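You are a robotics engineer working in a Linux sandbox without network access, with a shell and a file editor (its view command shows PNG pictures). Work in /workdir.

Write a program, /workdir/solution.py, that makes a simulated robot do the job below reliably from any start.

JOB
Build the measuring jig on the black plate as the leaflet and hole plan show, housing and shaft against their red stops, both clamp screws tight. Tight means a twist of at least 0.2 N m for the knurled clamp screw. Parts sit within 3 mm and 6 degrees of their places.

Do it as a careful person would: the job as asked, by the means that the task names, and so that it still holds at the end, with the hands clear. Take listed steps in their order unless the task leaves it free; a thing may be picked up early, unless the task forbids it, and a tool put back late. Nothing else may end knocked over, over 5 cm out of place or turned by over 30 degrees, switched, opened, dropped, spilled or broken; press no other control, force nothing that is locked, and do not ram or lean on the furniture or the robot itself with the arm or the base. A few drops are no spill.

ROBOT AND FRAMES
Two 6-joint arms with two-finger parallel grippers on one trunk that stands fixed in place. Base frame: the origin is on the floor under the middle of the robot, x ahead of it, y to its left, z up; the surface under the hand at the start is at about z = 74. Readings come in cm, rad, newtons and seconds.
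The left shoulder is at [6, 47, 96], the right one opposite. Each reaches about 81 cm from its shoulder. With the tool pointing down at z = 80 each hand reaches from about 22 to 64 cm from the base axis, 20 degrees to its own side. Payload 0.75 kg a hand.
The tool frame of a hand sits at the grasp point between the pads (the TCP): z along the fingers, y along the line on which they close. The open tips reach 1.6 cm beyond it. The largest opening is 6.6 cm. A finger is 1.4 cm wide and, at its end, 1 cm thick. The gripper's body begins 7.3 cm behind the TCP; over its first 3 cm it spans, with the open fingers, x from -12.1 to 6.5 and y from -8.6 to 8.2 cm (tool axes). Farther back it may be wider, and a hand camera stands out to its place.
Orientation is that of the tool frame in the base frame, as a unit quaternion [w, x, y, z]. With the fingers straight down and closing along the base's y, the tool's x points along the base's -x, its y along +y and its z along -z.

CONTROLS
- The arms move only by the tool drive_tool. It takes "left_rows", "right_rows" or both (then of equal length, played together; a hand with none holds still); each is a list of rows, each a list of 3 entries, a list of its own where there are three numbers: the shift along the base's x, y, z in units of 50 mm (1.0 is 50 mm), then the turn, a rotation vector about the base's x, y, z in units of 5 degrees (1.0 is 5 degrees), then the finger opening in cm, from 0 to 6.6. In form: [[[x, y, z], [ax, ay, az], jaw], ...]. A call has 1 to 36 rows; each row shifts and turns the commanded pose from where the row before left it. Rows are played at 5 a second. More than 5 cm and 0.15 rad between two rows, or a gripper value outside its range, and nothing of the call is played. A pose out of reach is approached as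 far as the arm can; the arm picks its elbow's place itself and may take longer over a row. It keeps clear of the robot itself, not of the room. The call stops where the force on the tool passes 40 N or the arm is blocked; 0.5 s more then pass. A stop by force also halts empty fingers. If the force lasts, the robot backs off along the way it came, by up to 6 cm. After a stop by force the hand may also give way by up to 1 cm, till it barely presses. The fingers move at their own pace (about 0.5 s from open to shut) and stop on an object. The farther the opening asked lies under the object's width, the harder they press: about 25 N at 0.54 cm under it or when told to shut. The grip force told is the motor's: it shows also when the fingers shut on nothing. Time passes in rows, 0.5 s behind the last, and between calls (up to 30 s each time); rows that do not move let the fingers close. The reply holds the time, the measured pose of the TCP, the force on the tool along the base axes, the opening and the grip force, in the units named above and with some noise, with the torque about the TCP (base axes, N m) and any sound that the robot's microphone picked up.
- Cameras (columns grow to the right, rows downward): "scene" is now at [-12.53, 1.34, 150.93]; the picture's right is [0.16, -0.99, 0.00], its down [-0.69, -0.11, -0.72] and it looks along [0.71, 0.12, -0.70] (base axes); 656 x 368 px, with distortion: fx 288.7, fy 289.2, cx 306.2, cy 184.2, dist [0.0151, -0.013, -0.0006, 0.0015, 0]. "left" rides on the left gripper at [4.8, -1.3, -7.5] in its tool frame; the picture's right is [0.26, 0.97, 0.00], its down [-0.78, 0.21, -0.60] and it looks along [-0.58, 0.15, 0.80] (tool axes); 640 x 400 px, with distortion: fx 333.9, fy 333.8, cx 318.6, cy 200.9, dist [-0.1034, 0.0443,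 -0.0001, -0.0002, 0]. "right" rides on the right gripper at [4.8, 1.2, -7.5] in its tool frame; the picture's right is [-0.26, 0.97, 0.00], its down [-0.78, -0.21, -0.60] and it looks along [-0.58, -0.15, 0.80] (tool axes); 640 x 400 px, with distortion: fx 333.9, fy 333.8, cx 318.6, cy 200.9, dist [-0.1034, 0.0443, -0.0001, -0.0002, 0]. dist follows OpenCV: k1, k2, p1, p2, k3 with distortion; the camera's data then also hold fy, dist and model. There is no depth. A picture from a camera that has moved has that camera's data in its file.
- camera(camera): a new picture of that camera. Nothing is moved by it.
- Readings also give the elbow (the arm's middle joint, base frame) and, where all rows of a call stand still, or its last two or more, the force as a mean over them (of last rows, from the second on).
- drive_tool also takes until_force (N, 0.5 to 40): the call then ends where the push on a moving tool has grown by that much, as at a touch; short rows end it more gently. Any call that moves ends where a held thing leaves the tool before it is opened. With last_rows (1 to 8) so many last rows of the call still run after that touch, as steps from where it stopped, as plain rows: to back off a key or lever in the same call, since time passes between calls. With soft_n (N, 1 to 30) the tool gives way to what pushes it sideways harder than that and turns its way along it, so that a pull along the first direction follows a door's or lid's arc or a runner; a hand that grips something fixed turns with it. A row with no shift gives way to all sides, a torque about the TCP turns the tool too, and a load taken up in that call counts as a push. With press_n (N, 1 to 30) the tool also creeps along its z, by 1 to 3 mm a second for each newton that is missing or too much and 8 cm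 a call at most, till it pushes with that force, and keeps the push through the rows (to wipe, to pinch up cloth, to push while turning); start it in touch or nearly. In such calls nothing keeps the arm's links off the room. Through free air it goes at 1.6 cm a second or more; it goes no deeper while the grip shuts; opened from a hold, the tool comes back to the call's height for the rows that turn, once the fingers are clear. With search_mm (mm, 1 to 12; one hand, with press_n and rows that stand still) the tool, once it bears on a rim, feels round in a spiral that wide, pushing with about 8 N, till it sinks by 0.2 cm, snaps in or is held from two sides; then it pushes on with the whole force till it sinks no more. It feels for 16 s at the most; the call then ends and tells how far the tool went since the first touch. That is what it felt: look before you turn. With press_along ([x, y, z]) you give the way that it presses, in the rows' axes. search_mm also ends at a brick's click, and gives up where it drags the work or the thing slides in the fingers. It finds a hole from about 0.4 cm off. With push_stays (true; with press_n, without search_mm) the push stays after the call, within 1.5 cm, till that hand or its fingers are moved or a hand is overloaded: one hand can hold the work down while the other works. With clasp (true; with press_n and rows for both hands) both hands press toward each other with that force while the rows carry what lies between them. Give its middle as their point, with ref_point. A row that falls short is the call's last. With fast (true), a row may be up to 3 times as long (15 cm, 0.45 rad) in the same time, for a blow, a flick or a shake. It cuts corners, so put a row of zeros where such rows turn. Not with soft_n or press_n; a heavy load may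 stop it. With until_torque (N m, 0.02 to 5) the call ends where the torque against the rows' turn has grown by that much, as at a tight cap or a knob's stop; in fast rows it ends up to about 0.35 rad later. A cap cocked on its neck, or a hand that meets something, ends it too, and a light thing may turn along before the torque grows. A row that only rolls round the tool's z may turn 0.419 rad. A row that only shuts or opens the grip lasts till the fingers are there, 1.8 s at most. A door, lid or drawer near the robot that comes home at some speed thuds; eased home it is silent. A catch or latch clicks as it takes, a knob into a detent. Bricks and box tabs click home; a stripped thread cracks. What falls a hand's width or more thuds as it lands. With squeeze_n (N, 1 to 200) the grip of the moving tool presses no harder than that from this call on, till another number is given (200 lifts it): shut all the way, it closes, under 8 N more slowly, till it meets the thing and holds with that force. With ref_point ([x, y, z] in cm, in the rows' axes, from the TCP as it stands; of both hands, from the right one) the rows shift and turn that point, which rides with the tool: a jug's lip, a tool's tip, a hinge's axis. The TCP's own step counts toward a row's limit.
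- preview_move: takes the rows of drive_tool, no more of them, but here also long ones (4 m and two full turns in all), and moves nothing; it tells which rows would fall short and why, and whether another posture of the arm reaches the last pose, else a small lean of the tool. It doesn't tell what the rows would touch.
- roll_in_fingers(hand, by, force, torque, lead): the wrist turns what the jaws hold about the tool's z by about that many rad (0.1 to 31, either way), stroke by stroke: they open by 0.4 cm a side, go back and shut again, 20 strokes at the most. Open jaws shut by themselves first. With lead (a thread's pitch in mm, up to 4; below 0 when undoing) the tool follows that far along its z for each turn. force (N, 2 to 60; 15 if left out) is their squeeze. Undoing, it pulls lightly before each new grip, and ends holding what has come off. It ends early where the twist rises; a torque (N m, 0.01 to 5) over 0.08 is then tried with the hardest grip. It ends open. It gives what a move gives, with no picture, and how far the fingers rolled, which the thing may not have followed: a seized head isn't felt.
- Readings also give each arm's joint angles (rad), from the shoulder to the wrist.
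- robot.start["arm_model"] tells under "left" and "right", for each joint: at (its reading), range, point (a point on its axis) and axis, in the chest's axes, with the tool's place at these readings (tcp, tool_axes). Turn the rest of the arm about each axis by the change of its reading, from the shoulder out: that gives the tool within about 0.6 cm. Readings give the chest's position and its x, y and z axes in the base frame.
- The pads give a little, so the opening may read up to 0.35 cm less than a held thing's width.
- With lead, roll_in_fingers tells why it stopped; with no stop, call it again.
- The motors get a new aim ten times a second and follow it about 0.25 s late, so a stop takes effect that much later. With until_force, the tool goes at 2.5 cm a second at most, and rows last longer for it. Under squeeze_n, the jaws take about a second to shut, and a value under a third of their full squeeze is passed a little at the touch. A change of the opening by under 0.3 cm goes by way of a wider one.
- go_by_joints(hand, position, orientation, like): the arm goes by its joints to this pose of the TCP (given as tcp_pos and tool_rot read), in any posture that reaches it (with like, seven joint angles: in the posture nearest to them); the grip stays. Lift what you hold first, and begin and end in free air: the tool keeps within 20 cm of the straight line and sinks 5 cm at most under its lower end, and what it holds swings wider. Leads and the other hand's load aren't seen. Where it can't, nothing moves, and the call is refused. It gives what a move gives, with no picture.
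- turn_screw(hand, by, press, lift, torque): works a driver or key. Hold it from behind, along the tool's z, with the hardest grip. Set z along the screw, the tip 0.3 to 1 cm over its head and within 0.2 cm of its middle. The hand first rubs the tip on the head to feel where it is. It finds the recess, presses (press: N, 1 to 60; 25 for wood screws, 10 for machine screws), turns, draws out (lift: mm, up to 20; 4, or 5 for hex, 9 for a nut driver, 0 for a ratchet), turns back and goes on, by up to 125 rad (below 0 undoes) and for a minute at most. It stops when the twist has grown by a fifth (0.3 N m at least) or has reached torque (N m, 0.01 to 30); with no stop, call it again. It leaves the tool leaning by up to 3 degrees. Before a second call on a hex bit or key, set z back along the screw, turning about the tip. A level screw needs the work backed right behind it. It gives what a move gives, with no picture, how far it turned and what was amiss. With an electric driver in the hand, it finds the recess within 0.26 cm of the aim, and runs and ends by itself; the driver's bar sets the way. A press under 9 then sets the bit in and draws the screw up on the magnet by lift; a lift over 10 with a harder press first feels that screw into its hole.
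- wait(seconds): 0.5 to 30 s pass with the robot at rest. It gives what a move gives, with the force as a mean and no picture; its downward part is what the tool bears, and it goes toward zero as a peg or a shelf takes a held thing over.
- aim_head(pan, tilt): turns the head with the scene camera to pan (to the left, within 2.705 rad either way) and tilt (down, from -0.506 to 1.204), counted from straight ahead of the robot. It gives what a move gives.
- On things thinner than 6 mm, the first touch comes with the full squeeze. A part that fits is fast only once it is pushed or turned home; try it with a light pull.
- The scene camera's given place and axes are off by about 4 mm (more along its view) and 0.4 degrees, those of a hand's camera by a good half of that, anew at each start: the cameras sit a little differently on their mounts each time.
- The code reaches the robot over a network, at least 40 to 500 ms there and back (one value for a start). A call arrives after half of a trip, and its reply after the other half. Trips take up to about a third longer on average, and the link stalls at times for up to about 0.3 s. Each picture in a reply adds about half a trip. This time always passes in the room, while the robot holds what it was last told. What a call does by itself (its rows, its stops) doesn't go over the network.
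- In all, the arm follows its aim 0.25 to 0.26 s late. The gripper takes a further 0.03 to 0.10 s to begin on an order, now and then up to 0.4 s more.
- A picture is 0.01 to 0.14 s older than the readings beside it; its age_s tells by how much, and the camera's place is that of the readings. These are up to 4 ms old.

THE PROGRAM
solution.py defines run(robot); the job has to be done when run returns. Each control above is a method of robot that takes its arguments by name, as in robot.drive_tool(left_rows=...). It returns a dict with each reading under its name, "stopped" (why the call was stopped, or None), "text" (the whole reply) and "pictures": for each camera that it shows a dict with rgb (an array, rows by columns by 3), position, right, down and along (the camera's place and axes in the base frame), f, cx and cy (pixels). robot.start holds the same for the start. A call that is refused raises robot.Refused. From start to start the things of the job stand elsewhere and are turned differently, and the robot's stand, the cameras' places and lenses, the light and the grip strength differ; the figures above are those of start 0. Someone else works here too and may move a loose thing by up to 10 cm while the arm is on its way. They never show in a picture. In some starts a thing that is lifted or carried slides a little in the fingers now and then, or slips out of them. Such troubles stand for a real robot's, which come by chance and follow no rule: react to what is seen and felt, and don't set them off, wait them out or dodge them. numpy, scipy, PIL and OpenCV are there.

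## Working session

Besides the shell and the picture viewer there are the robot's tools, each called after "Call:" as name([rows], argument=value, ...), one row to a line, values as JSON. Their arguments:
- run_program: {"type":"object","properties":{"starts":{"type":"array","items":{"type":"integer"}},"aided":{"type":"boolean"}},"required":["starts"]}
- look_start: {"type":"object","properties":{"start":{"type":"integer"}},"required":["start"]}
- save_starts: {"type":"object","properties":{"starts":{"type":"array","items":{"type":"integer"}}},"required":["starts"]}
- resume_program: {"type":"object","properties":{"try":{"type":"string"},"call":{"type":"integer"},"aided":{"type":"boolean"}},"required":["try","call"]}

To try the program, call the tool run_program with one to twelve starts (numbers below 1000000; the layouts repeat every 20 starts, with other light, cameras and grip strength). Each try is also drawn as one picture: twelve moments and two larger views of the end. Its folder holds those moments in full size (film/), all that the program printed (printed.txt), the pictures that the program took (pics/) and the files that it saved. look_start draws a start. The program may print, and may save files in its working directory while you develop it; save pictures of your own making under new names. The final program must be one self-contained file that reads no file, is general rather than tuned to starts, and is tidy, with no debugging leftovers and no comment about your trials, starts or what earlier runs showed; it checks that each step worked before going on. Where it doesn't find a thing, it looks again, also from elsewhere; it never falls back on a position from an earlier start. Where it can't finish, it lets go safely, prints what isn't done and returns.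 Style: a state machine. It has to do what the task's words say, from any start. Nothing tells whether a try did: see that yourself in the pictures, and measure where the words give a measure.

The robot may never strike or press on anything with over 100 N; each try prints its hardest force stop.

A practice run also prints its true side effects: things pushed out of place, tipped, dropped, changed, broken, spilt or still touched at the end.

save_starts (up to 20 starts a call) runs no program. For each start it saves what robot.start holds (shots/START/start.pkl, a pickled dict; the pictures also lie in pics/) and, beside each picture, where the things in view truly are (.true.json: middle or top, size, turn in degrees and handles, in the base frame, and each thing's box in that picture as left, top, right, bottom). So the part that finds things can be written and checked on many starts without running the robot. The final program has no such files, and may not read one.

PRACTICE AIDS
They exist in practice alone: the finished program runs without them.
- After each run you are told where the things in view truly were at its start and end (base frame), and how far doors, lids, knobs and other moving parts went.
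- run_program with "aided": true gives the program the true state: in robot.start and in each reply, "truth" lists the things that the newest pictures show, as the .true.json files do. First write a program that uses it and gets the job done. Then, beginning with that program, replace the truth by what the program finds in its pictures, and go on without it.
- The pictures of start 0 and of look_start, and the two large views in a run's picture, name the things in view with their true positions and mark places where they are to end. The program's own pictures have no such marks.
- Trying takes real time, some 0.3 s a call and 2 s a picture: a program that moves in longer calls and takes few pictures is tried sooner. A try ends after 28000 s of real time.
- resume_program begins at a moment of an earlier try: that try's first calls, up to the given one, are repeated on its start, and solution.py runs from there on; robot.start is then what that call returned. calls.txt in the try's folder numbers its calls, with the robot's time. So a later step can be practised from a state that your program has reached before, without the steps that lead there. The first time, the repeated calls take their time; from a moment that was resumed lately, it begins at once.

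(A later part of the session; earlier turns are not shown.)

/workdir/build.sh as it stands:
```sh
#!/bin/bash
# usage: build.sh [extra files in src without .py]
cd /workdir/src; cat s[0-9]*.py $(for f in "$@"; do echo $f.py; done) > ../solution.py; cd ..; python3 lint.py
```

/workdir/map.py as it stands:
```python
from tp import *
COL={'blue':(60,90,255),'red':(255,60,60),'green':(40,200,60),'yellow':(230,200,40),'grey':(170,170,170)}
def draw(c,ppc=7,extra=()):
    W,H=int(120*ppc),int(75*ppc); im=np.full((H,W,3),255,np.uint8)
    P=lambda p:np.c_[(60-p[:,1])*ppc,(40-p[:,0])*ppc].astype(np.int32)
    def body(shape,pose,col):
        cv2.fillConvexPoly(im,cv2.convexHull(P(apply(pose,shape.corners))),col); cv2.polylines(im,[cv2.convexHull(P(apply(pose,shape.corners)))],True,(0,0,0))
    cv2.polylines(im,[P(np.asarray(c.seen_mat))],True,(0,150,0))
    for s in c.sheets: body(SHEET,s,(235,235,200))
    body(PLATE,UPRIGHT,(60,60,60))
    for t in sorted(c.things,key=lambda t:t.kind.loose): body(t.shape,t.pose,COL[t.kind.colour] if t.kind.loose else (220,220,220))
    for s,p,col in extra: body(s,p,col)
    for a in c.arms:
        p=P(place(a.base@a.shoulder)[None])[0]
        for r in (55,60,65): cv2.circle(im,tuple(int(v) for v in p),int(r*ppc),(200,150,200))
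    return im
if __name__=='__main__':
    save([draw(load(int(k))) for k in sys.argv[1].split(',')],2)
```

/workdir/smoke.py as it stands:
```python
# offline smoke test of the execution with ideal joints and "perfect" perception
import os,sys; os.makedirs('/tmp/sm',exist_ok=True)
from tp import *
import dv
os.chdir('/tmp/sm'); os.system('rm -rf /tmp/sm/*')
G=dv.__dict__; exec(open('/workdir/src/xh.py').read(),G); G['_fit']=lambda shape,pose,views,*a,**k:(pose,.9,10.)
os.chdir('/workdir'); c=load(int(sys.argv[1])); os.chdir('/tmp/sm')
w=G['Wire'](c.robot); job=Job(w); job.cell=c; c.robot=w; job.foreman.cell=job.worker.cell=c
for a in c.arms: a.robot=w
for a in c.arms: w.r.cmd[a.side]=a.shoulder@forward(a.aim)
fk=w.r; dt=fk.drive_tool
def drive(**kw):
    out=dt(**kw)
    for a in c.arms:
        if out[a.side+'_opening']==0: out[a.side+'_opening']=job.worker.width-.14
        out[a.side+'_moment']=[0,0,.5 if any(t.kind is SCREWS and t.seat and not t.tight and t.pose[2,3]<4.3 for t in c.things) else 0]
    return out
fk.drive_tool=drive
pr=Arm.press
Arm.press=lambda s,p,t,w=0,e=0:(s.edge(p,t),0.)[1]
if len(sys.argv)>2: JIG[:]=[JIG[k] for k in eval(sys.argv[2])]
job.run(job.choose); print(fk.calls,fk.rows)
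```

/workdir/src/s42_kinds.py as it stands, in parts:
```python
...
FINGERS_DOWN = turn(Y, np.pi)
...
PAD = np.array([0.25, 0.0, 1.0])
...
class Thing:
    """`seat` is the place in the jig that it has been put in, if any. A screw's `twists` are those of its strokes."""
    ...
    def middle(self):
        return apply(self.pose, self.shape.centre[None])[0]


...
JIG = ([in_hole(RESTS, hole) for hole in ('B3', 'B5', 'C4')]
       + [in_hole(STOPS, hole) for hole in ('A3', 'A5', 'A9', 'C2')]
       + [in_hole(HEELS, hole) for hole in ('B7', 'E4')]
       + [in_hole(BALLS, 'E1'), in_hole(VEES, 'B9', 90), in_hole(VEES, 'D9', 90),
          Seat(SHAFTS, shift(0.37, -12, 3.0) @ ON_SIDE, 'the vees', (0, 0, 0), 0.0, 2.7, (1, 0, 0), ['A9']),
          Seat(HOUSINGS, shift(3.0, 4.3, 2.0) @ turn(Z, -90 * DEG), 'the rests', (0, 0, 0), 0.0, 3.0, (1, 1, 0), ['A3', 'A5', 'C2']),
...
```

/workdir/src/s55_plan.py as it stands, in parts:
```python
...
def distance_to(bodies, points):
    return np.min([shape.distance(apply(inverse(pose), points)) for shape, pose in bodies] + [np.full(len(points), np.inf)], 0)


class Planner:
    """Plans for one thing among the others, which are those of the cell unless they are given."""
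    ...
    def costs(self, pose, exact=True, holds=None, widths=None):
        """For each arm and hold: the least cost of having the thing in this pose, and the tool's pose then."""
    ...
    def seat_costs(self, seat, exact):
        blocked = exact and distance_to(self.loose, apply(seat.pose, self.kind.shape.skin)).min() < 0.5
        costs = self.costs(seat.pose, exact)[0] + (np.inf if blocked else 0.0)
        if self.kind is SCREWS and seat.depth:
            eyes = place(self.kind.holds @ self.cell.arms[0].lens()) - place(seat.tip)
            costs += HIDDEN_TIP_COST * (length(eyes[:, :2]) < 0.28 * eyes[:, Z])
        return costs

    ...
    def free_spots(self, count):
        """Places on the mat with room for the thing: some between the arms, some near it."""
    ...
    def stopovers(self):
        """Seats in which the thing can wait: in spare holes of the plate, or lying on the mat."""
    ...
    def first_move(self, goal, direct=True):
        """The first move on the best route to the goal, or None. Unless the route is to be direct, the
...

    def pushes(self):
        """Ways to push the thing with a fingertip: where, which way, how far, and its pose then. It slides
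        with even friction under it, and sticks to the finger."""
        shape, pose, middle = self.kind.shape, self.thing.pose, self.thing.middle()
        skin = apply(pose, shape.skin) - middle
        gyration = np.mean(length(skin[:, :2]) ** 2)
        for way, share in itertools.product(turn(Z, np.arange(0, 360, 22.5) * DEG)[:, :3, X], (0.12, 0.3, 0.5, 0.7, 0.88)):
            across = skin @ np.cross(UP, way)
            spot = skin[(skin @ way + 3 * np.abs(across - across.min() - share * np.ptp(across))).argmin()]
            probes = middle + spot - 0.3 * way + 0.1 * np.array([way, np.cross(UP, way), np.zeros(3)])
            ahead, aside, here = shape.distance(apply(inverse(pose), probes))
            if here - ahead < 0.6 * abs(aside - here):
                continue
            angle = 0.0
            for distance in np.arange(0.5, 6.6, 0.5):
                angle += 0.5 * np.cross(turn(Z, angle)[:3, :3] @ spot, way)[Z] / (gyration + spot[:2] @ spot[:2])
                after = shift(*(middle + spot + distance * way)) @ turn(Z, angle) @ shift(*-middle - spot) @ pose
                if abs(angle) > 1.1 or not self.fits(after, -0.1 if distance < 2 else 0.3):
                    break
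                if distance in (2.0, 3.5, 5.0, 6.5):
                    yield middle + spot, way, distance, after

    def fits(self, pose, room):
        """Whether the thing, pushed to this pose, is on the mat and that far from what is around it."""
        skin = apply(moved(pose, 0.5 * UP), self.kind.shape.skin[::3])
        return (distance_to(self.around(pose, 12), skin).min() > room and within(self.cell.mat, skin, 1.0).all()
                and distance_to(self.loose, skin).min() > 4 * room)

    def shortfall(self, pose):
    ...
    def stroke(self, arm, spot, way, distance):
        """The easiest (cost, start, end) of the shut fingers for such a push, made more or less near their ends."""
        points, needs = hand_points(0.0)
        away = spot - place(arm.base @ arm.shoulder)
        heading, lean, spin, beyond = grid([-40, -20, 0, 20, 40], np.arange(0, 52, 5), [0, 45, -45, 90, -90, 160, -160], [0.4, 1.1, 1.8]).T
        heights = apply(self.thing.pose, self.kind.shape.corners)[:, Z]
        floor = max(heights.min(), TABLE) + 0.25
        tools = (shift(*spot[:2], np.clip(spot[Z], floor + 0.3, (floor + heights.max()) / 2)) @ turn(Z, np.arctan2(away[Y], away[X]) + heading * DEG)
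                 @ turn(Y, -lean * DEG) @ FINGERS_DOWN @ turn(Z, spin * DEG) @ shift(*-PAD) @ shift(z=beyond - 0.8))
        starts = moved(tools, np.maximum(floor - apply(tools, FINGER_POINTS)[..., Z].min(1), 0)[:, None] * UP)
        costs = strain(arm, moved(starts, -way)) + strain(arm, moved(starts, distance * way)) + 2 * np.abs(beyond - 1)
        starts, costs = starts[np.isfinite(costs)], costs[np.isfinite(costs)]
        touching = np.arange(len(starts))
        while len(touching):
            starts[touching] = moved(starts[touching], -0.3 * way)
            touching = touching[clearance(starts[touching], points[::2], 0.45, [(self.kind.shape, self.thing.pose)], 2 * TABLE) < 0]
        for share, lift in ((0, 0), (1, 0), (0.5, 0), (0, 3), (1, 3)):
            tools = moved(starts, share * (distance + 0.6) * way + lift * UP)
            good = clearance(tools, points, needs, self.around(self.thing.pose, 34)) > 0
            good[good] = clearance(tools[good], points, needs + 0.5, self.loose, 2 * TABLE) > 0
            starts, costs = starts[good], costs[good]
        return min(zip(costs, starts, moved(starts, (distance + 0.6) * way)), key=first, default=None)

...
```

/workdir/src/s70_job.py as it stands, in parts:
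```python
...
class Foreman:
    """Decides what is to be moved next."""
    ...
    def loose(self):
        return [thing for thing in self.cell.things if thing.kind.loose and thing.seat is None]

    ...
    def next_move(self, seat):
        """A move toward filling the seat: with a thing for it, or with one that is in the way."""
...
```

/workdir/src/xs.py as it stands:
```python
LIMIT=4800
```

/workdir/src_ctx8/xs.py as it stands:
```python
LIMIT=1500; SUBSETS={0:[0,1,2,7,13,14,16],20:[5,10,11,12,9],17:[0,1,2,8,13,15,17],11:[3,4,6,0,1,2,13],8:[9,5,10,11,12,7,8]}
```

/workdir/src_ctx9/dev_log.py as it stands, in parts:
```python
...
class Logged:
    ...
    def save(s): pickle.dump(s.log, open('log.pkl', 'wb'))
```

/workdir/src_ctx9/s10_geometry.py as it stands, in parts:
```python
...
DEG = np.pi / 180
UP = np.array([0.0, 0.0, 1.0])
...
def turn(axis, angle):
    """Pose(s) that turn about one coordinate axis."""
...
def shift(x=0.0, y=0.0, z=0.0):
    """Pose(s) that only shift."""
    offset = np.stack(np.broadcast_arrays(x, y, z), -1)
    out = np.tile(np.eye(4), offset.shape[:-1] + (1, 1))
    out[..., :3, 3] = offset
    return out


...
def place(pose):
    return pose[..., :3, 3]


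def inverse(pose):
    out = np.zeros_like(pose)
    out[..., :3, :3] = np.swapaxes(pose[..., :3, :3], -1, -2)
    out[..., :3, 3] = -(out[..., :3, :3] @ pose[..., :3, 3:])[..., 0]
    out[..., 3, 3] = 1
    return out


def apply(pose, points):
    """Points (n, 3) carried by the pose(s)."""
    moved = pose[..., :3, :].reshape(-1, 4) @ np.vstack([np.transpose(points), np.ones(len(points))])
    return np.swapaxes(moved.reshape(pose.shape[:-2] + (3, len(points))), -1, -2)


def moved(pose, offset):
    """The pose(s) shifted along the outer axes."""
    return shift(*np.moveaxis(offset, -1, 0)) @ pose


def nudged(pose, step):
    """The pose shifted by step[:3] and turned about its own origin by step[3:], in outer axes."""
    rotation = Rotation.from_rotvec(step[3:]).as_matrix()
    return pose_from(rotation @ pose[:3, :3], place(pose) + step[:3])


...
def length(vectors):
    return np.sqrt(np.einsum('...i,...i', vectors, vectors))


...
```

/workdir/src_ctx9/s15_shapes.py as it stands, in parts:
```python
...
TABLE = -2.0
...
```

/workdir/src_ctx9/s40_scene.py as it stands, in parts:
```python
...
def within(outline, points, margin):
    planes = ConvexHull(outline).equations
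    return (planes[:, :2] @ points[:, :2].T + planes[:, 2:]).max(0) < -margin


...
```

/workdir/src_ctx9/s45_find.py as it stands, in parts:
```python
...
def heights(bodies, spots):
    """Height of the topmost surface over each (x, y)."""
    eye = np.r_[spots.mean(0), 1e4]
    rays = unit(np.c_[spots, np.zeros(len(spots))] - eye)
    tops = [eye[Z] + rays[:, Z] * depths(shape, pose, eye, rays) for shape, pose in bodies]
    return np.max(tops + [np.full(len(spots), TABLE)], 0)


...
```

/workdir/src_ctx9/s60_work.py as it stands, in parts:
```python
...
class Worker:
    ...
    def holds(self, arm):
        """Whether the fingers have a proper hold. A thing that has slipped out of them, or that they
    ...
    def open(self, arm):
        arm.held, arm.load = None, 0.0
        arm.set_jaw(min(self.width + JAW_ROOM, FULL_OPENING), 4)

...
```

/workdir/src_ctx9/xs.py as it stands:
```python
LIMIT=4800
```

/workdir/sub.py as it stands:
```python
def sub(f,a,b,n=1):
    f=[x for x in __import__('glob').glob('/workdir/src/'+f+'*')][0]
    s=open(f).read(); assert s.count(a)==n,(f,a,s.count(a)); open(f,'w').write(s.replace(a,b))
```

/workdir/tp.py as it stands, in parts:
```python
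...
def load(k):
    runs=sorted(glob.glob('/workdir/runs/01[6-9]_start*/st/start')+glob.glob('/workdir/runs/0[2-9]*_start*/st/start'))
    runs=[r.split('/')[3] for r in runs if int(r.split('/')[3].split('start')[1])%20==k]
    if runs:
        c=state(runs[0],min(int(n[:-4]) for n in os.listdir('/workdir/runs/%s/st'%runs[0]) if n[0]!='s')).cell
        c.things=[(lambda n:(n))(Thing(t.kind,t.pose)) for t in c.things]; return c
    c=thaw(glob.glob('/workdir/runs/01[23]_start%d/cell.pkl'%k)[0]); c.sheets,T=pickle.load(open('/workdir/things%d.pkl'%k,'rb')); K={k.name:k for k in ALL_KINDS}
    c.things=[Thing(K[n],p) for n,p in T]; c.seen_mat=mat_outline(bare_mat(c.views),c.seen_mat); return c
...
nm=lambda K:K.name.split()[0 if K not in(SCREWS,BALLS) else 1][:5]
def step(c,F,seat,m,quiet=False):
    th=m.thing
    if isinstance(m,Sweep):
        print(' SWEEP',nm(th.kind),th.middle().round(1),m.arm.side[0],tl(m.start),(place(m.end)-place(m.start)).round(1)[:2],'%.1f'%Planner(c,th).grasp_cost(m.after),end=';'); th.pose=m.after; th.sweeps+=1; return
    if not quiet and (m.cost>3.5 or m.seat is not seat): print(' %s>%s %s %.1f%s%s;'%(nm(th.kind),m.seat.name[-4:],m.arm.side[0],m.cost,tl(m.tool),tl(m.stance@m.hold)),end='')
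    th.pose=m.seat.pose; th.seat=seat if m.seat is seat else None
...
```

```bash
cd /workdir; export OPENBLAS_NUM_THREADS=1; python3 - <<'E'
from sub import sub
sub('s55','''        heights = apply(self.thing.pose, self.kind.shape.corners)[:, Z]
        floor = max(heights.min(), TABLE) + 0.25
        tools = (shift(*spot[:2], np.clip(spot[Z], floor + 0.3, (floor + heights.max()) / 2)) @ turn(Z, np.arctan2(away[Y], away[X]) + heading * DEG)
                 @ turn(Y, -lean * DEG) @ FINGERS_DOWN @ turn(Z, spin * DEG) @ shift(*-PAD) @ shift(z=beyond - 0.8))
''','''        levels = apply(self.thing.pose, self.kind.shape.corners)[:, Z]
        floor = max(levels.min(), TABLE) + 0.25
        tools = (shift(*spot[:2], np.clip(spot[Z], floor + 0.3, (floor + levels.max()) / 2))
                 @ turn(Z, np.arctan2(away[Y], away[X]) + heading * DEG) @ turn(Y, -lean * DEG) @ FINGERS_DOWN
                 @ turn(Z, spin * DEG) @ shift(*-PAD) @ shift(z=beyond - 0.8))
''')
E
cat > ts.py <<'E'
# stress: one thing displaced at a random time; plan until it is seated
from tp import *
from map import draw
seed=int(sys.argv[1]); N=int(sys.argv[2]); LS=[0,1,5,8,11,14,16,18,2,3,6,7,10,12,17]
only=[int(a) for a in sys.argv[3].split(',')] if len(sys.argv)>3 else None
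def make(n):
    r=np.random.default_rng(seed*1000+n); k=LS[r.integers(len(LS))]; c=load(k); F=Foreman(c)
    j=r.integers(18)
    for seat in JIG[:j]:
        C=[t for t in F.loose() if t.kind is seat.kind]; th=C[r.integers(len(C))] if C else Thing(seat.kind,seat.pose); th.pose,th.seat=seat.pose,seat; c.things=list(dict.fromkeys(c.things+[th]))
    C=[t for t in F.loose() if t.kind is JIG[j].kind]
    if not C: return None
    th=C[r.integers(len(C))]; K=th.kind
    while 1:
        a,d=r.uniform(0,6.3),r.uniform(3,10); at=th.middle()+d*np.array([np.cos(a),np.sin(a),0]); lie=K.lies[r.integers(len(K.lies))] if r.random()<.4 else K.lies[0]
        ly=turn(Z,r.uniform(0,6.3))@lie@shift(*-K.shape.centre); P=shift(at[0],at[1],TABLE-apply(ly,K.shape.corners)[:,2].min())@ly
        sk=apply(P,K.shape.skin)
        if distance_to(Planner(c,th).obstacles,sk+[0,0,.05]).min()>.2 and within(c.seen_mat,sk,1).all(): break
    th.pose=P
    for o in C:
        if o is not th: c.things.remove(o)
    return k,c,F,th,JIG[j]
for n in only or range(N):
    s=make(n)
    if not s: continue
    k,c,F,th,seat=s; t=time.process_time(); print(n,'L%d'%k,nm(th.kind),th.middle().round(1),'up %.1f'%th.pose[2,2],end=':'); ok=False
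    for _ in range(14):
        m=F.next_move(seat)
        if m is None: break
        step(c,F,seat,m)
        if m.thing.seat: ok=True; break
    print(' OK' if ok else ' FAIL','%.0f'%(time.process_time()-t))
    if not ok: save([draw(c)],1,'/tmp/f_%d_%d.png'%(seed,n))
E
./build.sh xh xs; (timeout 560 python3 -u ts.py 1 200 > a.txt 2>&1 & timeout 560 python3 -u ts.py 2 200 > b.txt 2>&1; wait); cat a.txt b.txt | wc -l;  cat a.txt b.txt | grep -E "SWEEP|FAIL|Err" | cut -c1-330
```

```text
49
18 L12 vee [11.6 -3.1  0.1] up 1.0: SWEEP vee [11.6 -3.1  0.1] l  30c [1.  2.4] 1.8; vee>E7 l 8.7 34d 34d; OK 21
25 L7 strap [ 12.9 -18.   -1.1] up 0.0: SWEEP strap [ 12.9 -18.   -1.1] r  25c [2.6 0. ] inf; SWEEP strap [ 14.3 -18.6  -1.1] r  25c [-2.6  0. ] inf; SWEEP strap [ 12.7 -18.5  -1.1] r  20c [ 1.8 -1.8] inf; SWEEP strap [ 14.2 -19.8  -1.1] r  20c [ 1.8 -1.8] inf; SWEEP strap [ 15.7 -21.   -1.1] r  20d [ 2.4 -1. ] inf; SWEEP strap 
28 L2 strap [ 12.5 -39.3  -1.5] up 1.0: SWEEP strap [ 12.5 -39.3  -1.5] r  25c [-3.8 -1.6] 1.5; strap> mat r 11.5 23d 23d; strap>B6 r 4.4 39d 39d; OK 15
29 L2 strap [  9.7 -41.7  -1.1] up 0.0: SWEEP strap [  9.7 -41.7  -1.1] r  15c [1.8 1.8] inf; SWEEP strap [ 11.  -40.2  -1.1] r  20c [-2.4  1. ] inf; SWEEP strap [  9.9 -40.   -1.1] r  25c [ 1.8 -1.8] inf; SWEEP strap [ 11.  -41.1  -1.1] r  20c [0.  2.6] inf; SWEEP strap [ 11.  -39.1  -1.1] r  20c [ 1.8 -1.8] inf; SWEEP strap [ 
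32 L16 strap [ -2.4 -21.1  -1.1] up 0.0: SWEEP strap [ -2.4 -21.1  -1.1] r   0c [2.6 0. ] inf; SWEEP strap [ -1.4 -21.   -1.1] r   0c [2.4 1. ] inf; SWEEP strap [  0.4 -20.2  -1.1] r   0c [2.4 1. ] inf; SWEEP strap [  2.3 -19.4  -1.1] r   0c [ 2.4 -1. ] inf; SWEEP strap [  3.7 -19.9  -1.1] r   0c [-2.6  0. ] inf; SWEEP strap [  
2 L10 strap [ -9.2 -39.5  -1.1] up 0.0: SWEEP strap [ -9.2 -39.5  -1.1] r   0c [2.4 1. ] inf; SWEEP strap [ -8.2 -39.4  -1.1] r   0c [0.  2.6] inf; SWEEP strap [ -8.5 -37.4  -1.1] r   0c [-1.  -2.4] inf; SWEEP strap [ -8.8 -39.2  -1.1] r   0c [-2.6  0. ] inf; SWEEP strap [-10.1 -38.7  -1.1] r   0c [ 1.8 -1.8] inf; SWEEP strap [ 
8 L6 screw [ -4.1 -31.1   1.5] up -1.0: SWEEP screw [ -4.1 -31.1   1.5] r   0c [2.4 1. ] 1.6; SWEEP screw [ -2.3 -30.2   1.5] r   0c [-1.  -2.4] 1.6; SWEEP screw [ -2.8 -32.1   1.5] r   0c [-2.4 -1. ] 1.6; SWEEP screw [ -4.2 -33.2   1.5] r   0d [0.  2.6] 1.6; SWEEP screw [ -3.6 -31.7   1.5] r   0c [-1.8  1.8] 1.6; SWEEP screw [ 
17 L16 screw [  2.7 -30.9   1.5] up -1.0: SWEEP screw [  2.7 -30.9   1.5] r   0c [2.6 0. ] 1.5; SWEEP screw [  3.6 -31.    1.5] r   0c [0.  2.6] 1.5;
```

```bash
cd /workdir; export OPENBLAS_NUM_THREADS=1; cat a.txt b.txt | grep -vE "SWEEP|FAIL" | cut -c1-150 | awk '{print $3,$NF}' | tr '\n' ' '; cat > t4.py <<'E'
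import sys; sys.argv=['x','2','0']
exec(open('ts.py').read())
k,c,F,th,seat=make(8); P=Planner(c,th); K=th.kind
st,_=P.costs(th.pose); ang=np.arctan2(-K.holds[:,0,2],-K.holds[:,2,2])/DEG
g=P.seat_costs(seat,True); print(seat.name)
for a in (0,1): print('start',np.unique(ang[np.isfinite(st[a])].round()),'goal',np.unique(ang[np.isfinite(g[a])].round()))
S=P.stopovers(); print(len(S),P.free_spots(6))
for s in S[:14]:
    e=P.seat_costs(s,True); print(place(s.pose),s.pose[:3,2],[np.unique(ang[np.isfinite(e[a])].round()) for a in (0,1)])
t=time.process_time(); print(P.first_move(seat),time.process_time()-t)
E
timeout 280 python3 -u t4.py | cut -c1-250
```

```text
ball 5 vee 0 stop 3 stop 2 rest 1 rest 1 stop 2 rest 1 stop 1 rest 1 rest 1 stop 2 stop 1 strap 1 heel 4 stop 1 stop 2 screw 1 stop 1 vee 4 stop 2 rest 1 stop 3 stop 3 stop 1 rest 1 stop 1 shaft 0 heel 2 stop 2 vee 5 shaft 0 strap 1 housi 0 stop 1 stop 1 housi 0 stop 1 stop 2 screw 2 ball 3 screw 2 B6
start [] goal [-56. -45. -40. -34.  34.  39.  45.  56.]
start [-169. -158. -146.  135.  146.  158.  169.  180.] goal [-56. -45. -40. -34. -23.  22.  34.  39.  45.  56.]
78 [[-15.   0.  -2.]
 [ -7. -29.  -2.]
 [-15.   7.  -2.]
 [-12. -24.  -2.]
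 [-15.  -7.  -2.]
 [ -3. -49.  -2.]]
[-13.58   0.    -0.87] [0.99 0.   0.16] [array([-135., -124., -113., -101.,  -90.,  -79.,  -68.,   68.,   79.,   90.,  101.,  112.]), array([-135., -124., -113., -101.,  -90.,  -79.,  -68.,   56.,   68.,   79.,   90.,  101.,  112.])]
[-13.77   0.71  -0.87] [0.86 0.49 0.16] [array([-135., -124., -113., -101.,  -90.,  -79.,  -68.,   56.,   68.,   79.,   90.,  101.,  112.]), array([-135., -124., -113., -101.,  -90.,  -79.,   79.,   90.,  101.,  112.])]
[-14.29   1.23  -0.87] [0.49 0.86 0.16] [array([-124., -113., -101.,  -90.,  -79.,  -68.,  -56.,   56.,   68.,   79.,   90.,  101.,  112.]), array([-113., -101.,  -90.,   90.,  101.,  112.])]
[-15.     1.42  -0.87] [0.   0.99 0.16] [array([-101.,  -90.,  -79.,  -68.,  -56.,  -45.,  -40.,   39.,   45.,   56.,   68.,   79.,   90.,  101.]), array([-135., -124., -113., -101.,  -90.,  -79.,   79.,   90.,  101.,  112.,  124.])]
[-15.71   1.23  -0.87] [-0.49  0.86  0.16] [array([-79., -68., -56.,  45.,  56.,  68.,  79.,  90.]), array([-135., -124., -113., -101.,  -90.,  -79.,  -68.,  -56.,   56.,   68.,   79.,   90.,  101.,  112.])]
[-16.23   0.71  -0.87] [-0.86  0.49  0.16] [array([-101.,  -90.,  -79.,  -68.,   34.,   39.,   45.,   56.,   68.,   79.,   90.,  101.]), array([-124., -113., -101.,  -90.,  -79.,  -68.,   39.,   45.,   56.,   68.,   79.,   90.,  101.,  112.])]
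[-16.42   0.    -0.87] [-0.99  0.    0.16] [array([-101.,  -90.,  -79.,   39.,   45.,   56.,   68.,   79.,   90.,  101.]), array([-113., -101.,  -90.,  -79.,   39.,   45.,   56.,   68.,   79.,   90.,  101.])]
[-16.23  -0.71  -0.87] [-0.86 -0.49  0.16] [array([-113., -101.,  -90.,  -79.,  -68.,   39.,   45.,   56.,   68.,   79.,   90.,  101.]), array([-101.,  -90.,  -79.,  -68.,   39.,   45.,   56.,   68.,   79.,   90.])]
[-15.71  -1.23  -0.87] [-0.49 -0.86  0.16] [array([-135., -124., -113., -101.,  -90.,  -79.,  -68.,  -56.,   56.,   68.,   79.,   90.,  101.]), array([-79., -68., -56.,  56.,  68.,  79.,  90.])]
[-15.    -1.42  -0.87] [-0.   -0.99  0.16] [array([-135., -124., -113., -101.,  -90.,  -79.,   79.,   90.,  101.,  112.,  124.]), array([-101.,  -90.,  -79.,  -68.,  -56.,  -45.,  -40.,   22.,   34.,   39.,   45.,   56.,   68.,   79.,   90.,  101.])]
[-14.29  -1.23  -0.87] [ 0.49 -0.86  0.16] [array([-124., -113., -101.,  -90.,   90.,  101.,  112.]), array([-113., -101.,  -90.,  -79.,  -68.,  -56.,  -45.,   39.,   45.,   56.,   68.,   79.,   90.,  101.,  112.])]
[-13.77  -0.71  -0.87] [ 0.86 -0.49  0.16] [array([-135., -124., -113., -101.,  -90.,   90.,  101.,  112.]), array([-135., -124., -113., -101.,  -90.,  -79.,  -68.,   45.,   56.,   68.,   79.,   90.,  101.,  112.])]
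[-15.    0.    0.1] [ 0.  0. -1.] [array([-169., -158., -146.,  135.,  146.,  158.,  169.,  180.]), array([-169., -158., -146.,  135.,  146.,  158.,  169.,  180.])]
[ -5.58 -29.    -0.87] [0.99 0.   0.16] [array([], dtype=float64), array([-124., -113., -101.,  -90.,  -79.,  -68.,  -56.,   39.,   45.,   56.,   68.,   79.,   90.,  101.,  112.])]
None 5.889965974
```

```bash
cd /workdir; export OPENBLAS_NUM_THREADS=1; python3 - <<'E'
s=open('src/s55_plan.py').read()
i=s.index('    def pushes(self):'); j=s.index('    def fits(self')
s=s[:i]+'''    def pushes(self):
        """Ways to push the thing with a fingertip: where, which way, how far, and its pose then. Where it
        is tall it topples; else it slides with even friction under it, and sticks to the finger."""
        shape, pose, middle = self.kind.shape, self.thing.pose, self.thing.middle()
        skin = apply(pose, shape.skin) - middle
        axis = np.linalg.svd((skin - skin.mean(0)) * [1, 1, 0], full_matrices=False)[2][0]
        gyration, bottom = np.mean(length(skin[:, :2]) ** 2), skin[:, Z].min()
        for way in turn(Z, np.arange(0, 360, 22.5) * DEG)[:, :3, :3] @ axis:
            side = np.cross(UP, way)
            along, across = skin @ way, skin @ side
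            if np.ptp(skin[:, Z]) > 1.5 * np.ptp(along):
                fallen = nudged(shift(*middle - bottom * way), np.r_[0, 0, 0, np.pi / 2 * side]) @ shift(*-middle) @ pose
                fallen = moved(fallen, (middle[Z] + bottom - apply(fallen, shape.corners)[:, Z].min()) * UP)
                if self.fits(fallen, 0.3):
                    yield middle + along.min() * way, way, 2.0, fallen
                continue
            for share in (0.12, 0.3, 0.5, 0.7, 0.88):
                spot, angle = skin[(along + 3 * np.abs(across - across.min() - share * np.ptp(across))).argmin()], 0.0
                here, ahead, aside = shape.distance(apply(inverse(pose), middle + spot - 0.3 * way + 0.1 * np.array([0 * way, way, side])))
                for distance in np.arange(0.5, 6.6, 0.5) if here - ahead > 0.6 * abs(aside - here) else ():
                    angle += 0.5 * np.cross(turn(Z, angle)[:3, :3] @ spot, way)[Z] / (gyration + spot[:2] @ spot[:2])
                    after = shift(*(middle + spot + distance * way)) @ turn(Z, angle) @ shift(*-middle - spot) @ pose
                    if abs(angle) > 1.1 or not self.fits(after, -0.1 if distance < 2 else 0.3):
                        break
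                    if distance in (2.0, 3.5, 5.0, 6.5):
                        yield middle + spot, way, distance, after

'''+s[j:]
open('src/s55_plan.py','w').write(s)
E
./build.sh xh xs; (timeout 500 python3 -u ts.py 1 0 25,29,32 > a.txt 2>&1 & timeout 500 python3 -u ts.py 2 0 2,8,17 > b.txt 2>&1; wait); cat a.txt b.txt  | cut -c1-330
```

```text
25 L7 strap [ 12.9 -18.   -1.1] up 0.0: SWEEP strap [ 12.9 -18.   -1.1] r  30c [1.8 1.9] inf; SWEEP strap [ 13.5 -17.3  -1.5] r  25c [-0.9 -2.4] 3.6; strap> mat r 11.1 23c 23c; OK 30
29 L2 strap [  9.7 -41.7  -1.1] up 0.0: SWEEP strap [  9.7 -41.7  -1.1] r  20c [-2.   1.7] 1.2; strap> mat r 9.4 11d 11d; OK 11
32 L16 strap [ -2.4 -21.1  -1.1] up 0.0: SWEEP strap [ -2.4 -21.1  -1.1] r   0c [ 2.6 -0.3] 0.4; OK 14
2 L10 strap [ -9.2 -39.5  -1.1] up 0.0: SWEEP strap [ -9.2 -39.5  -1.1] r   0c [-2.  -1.6] 1.0; strap>D4 r 4.6 39d 39d; OK 10
8 L6 screw [ -4.1 -31.1   1.5] up -1.0: SWEEP screw [ -4.1 -31.1   1.5] r   0c [-1.7  2. ] 0.0; OK 15
17 L16 screw [  2.7 -30.9   1.5] up -1.0: SWEEP screw [  2.7 -30.9   1.5] r   0c [2.1 1.5] 0.0; screw> mat r 8.0  0c  9d; OK 16
```

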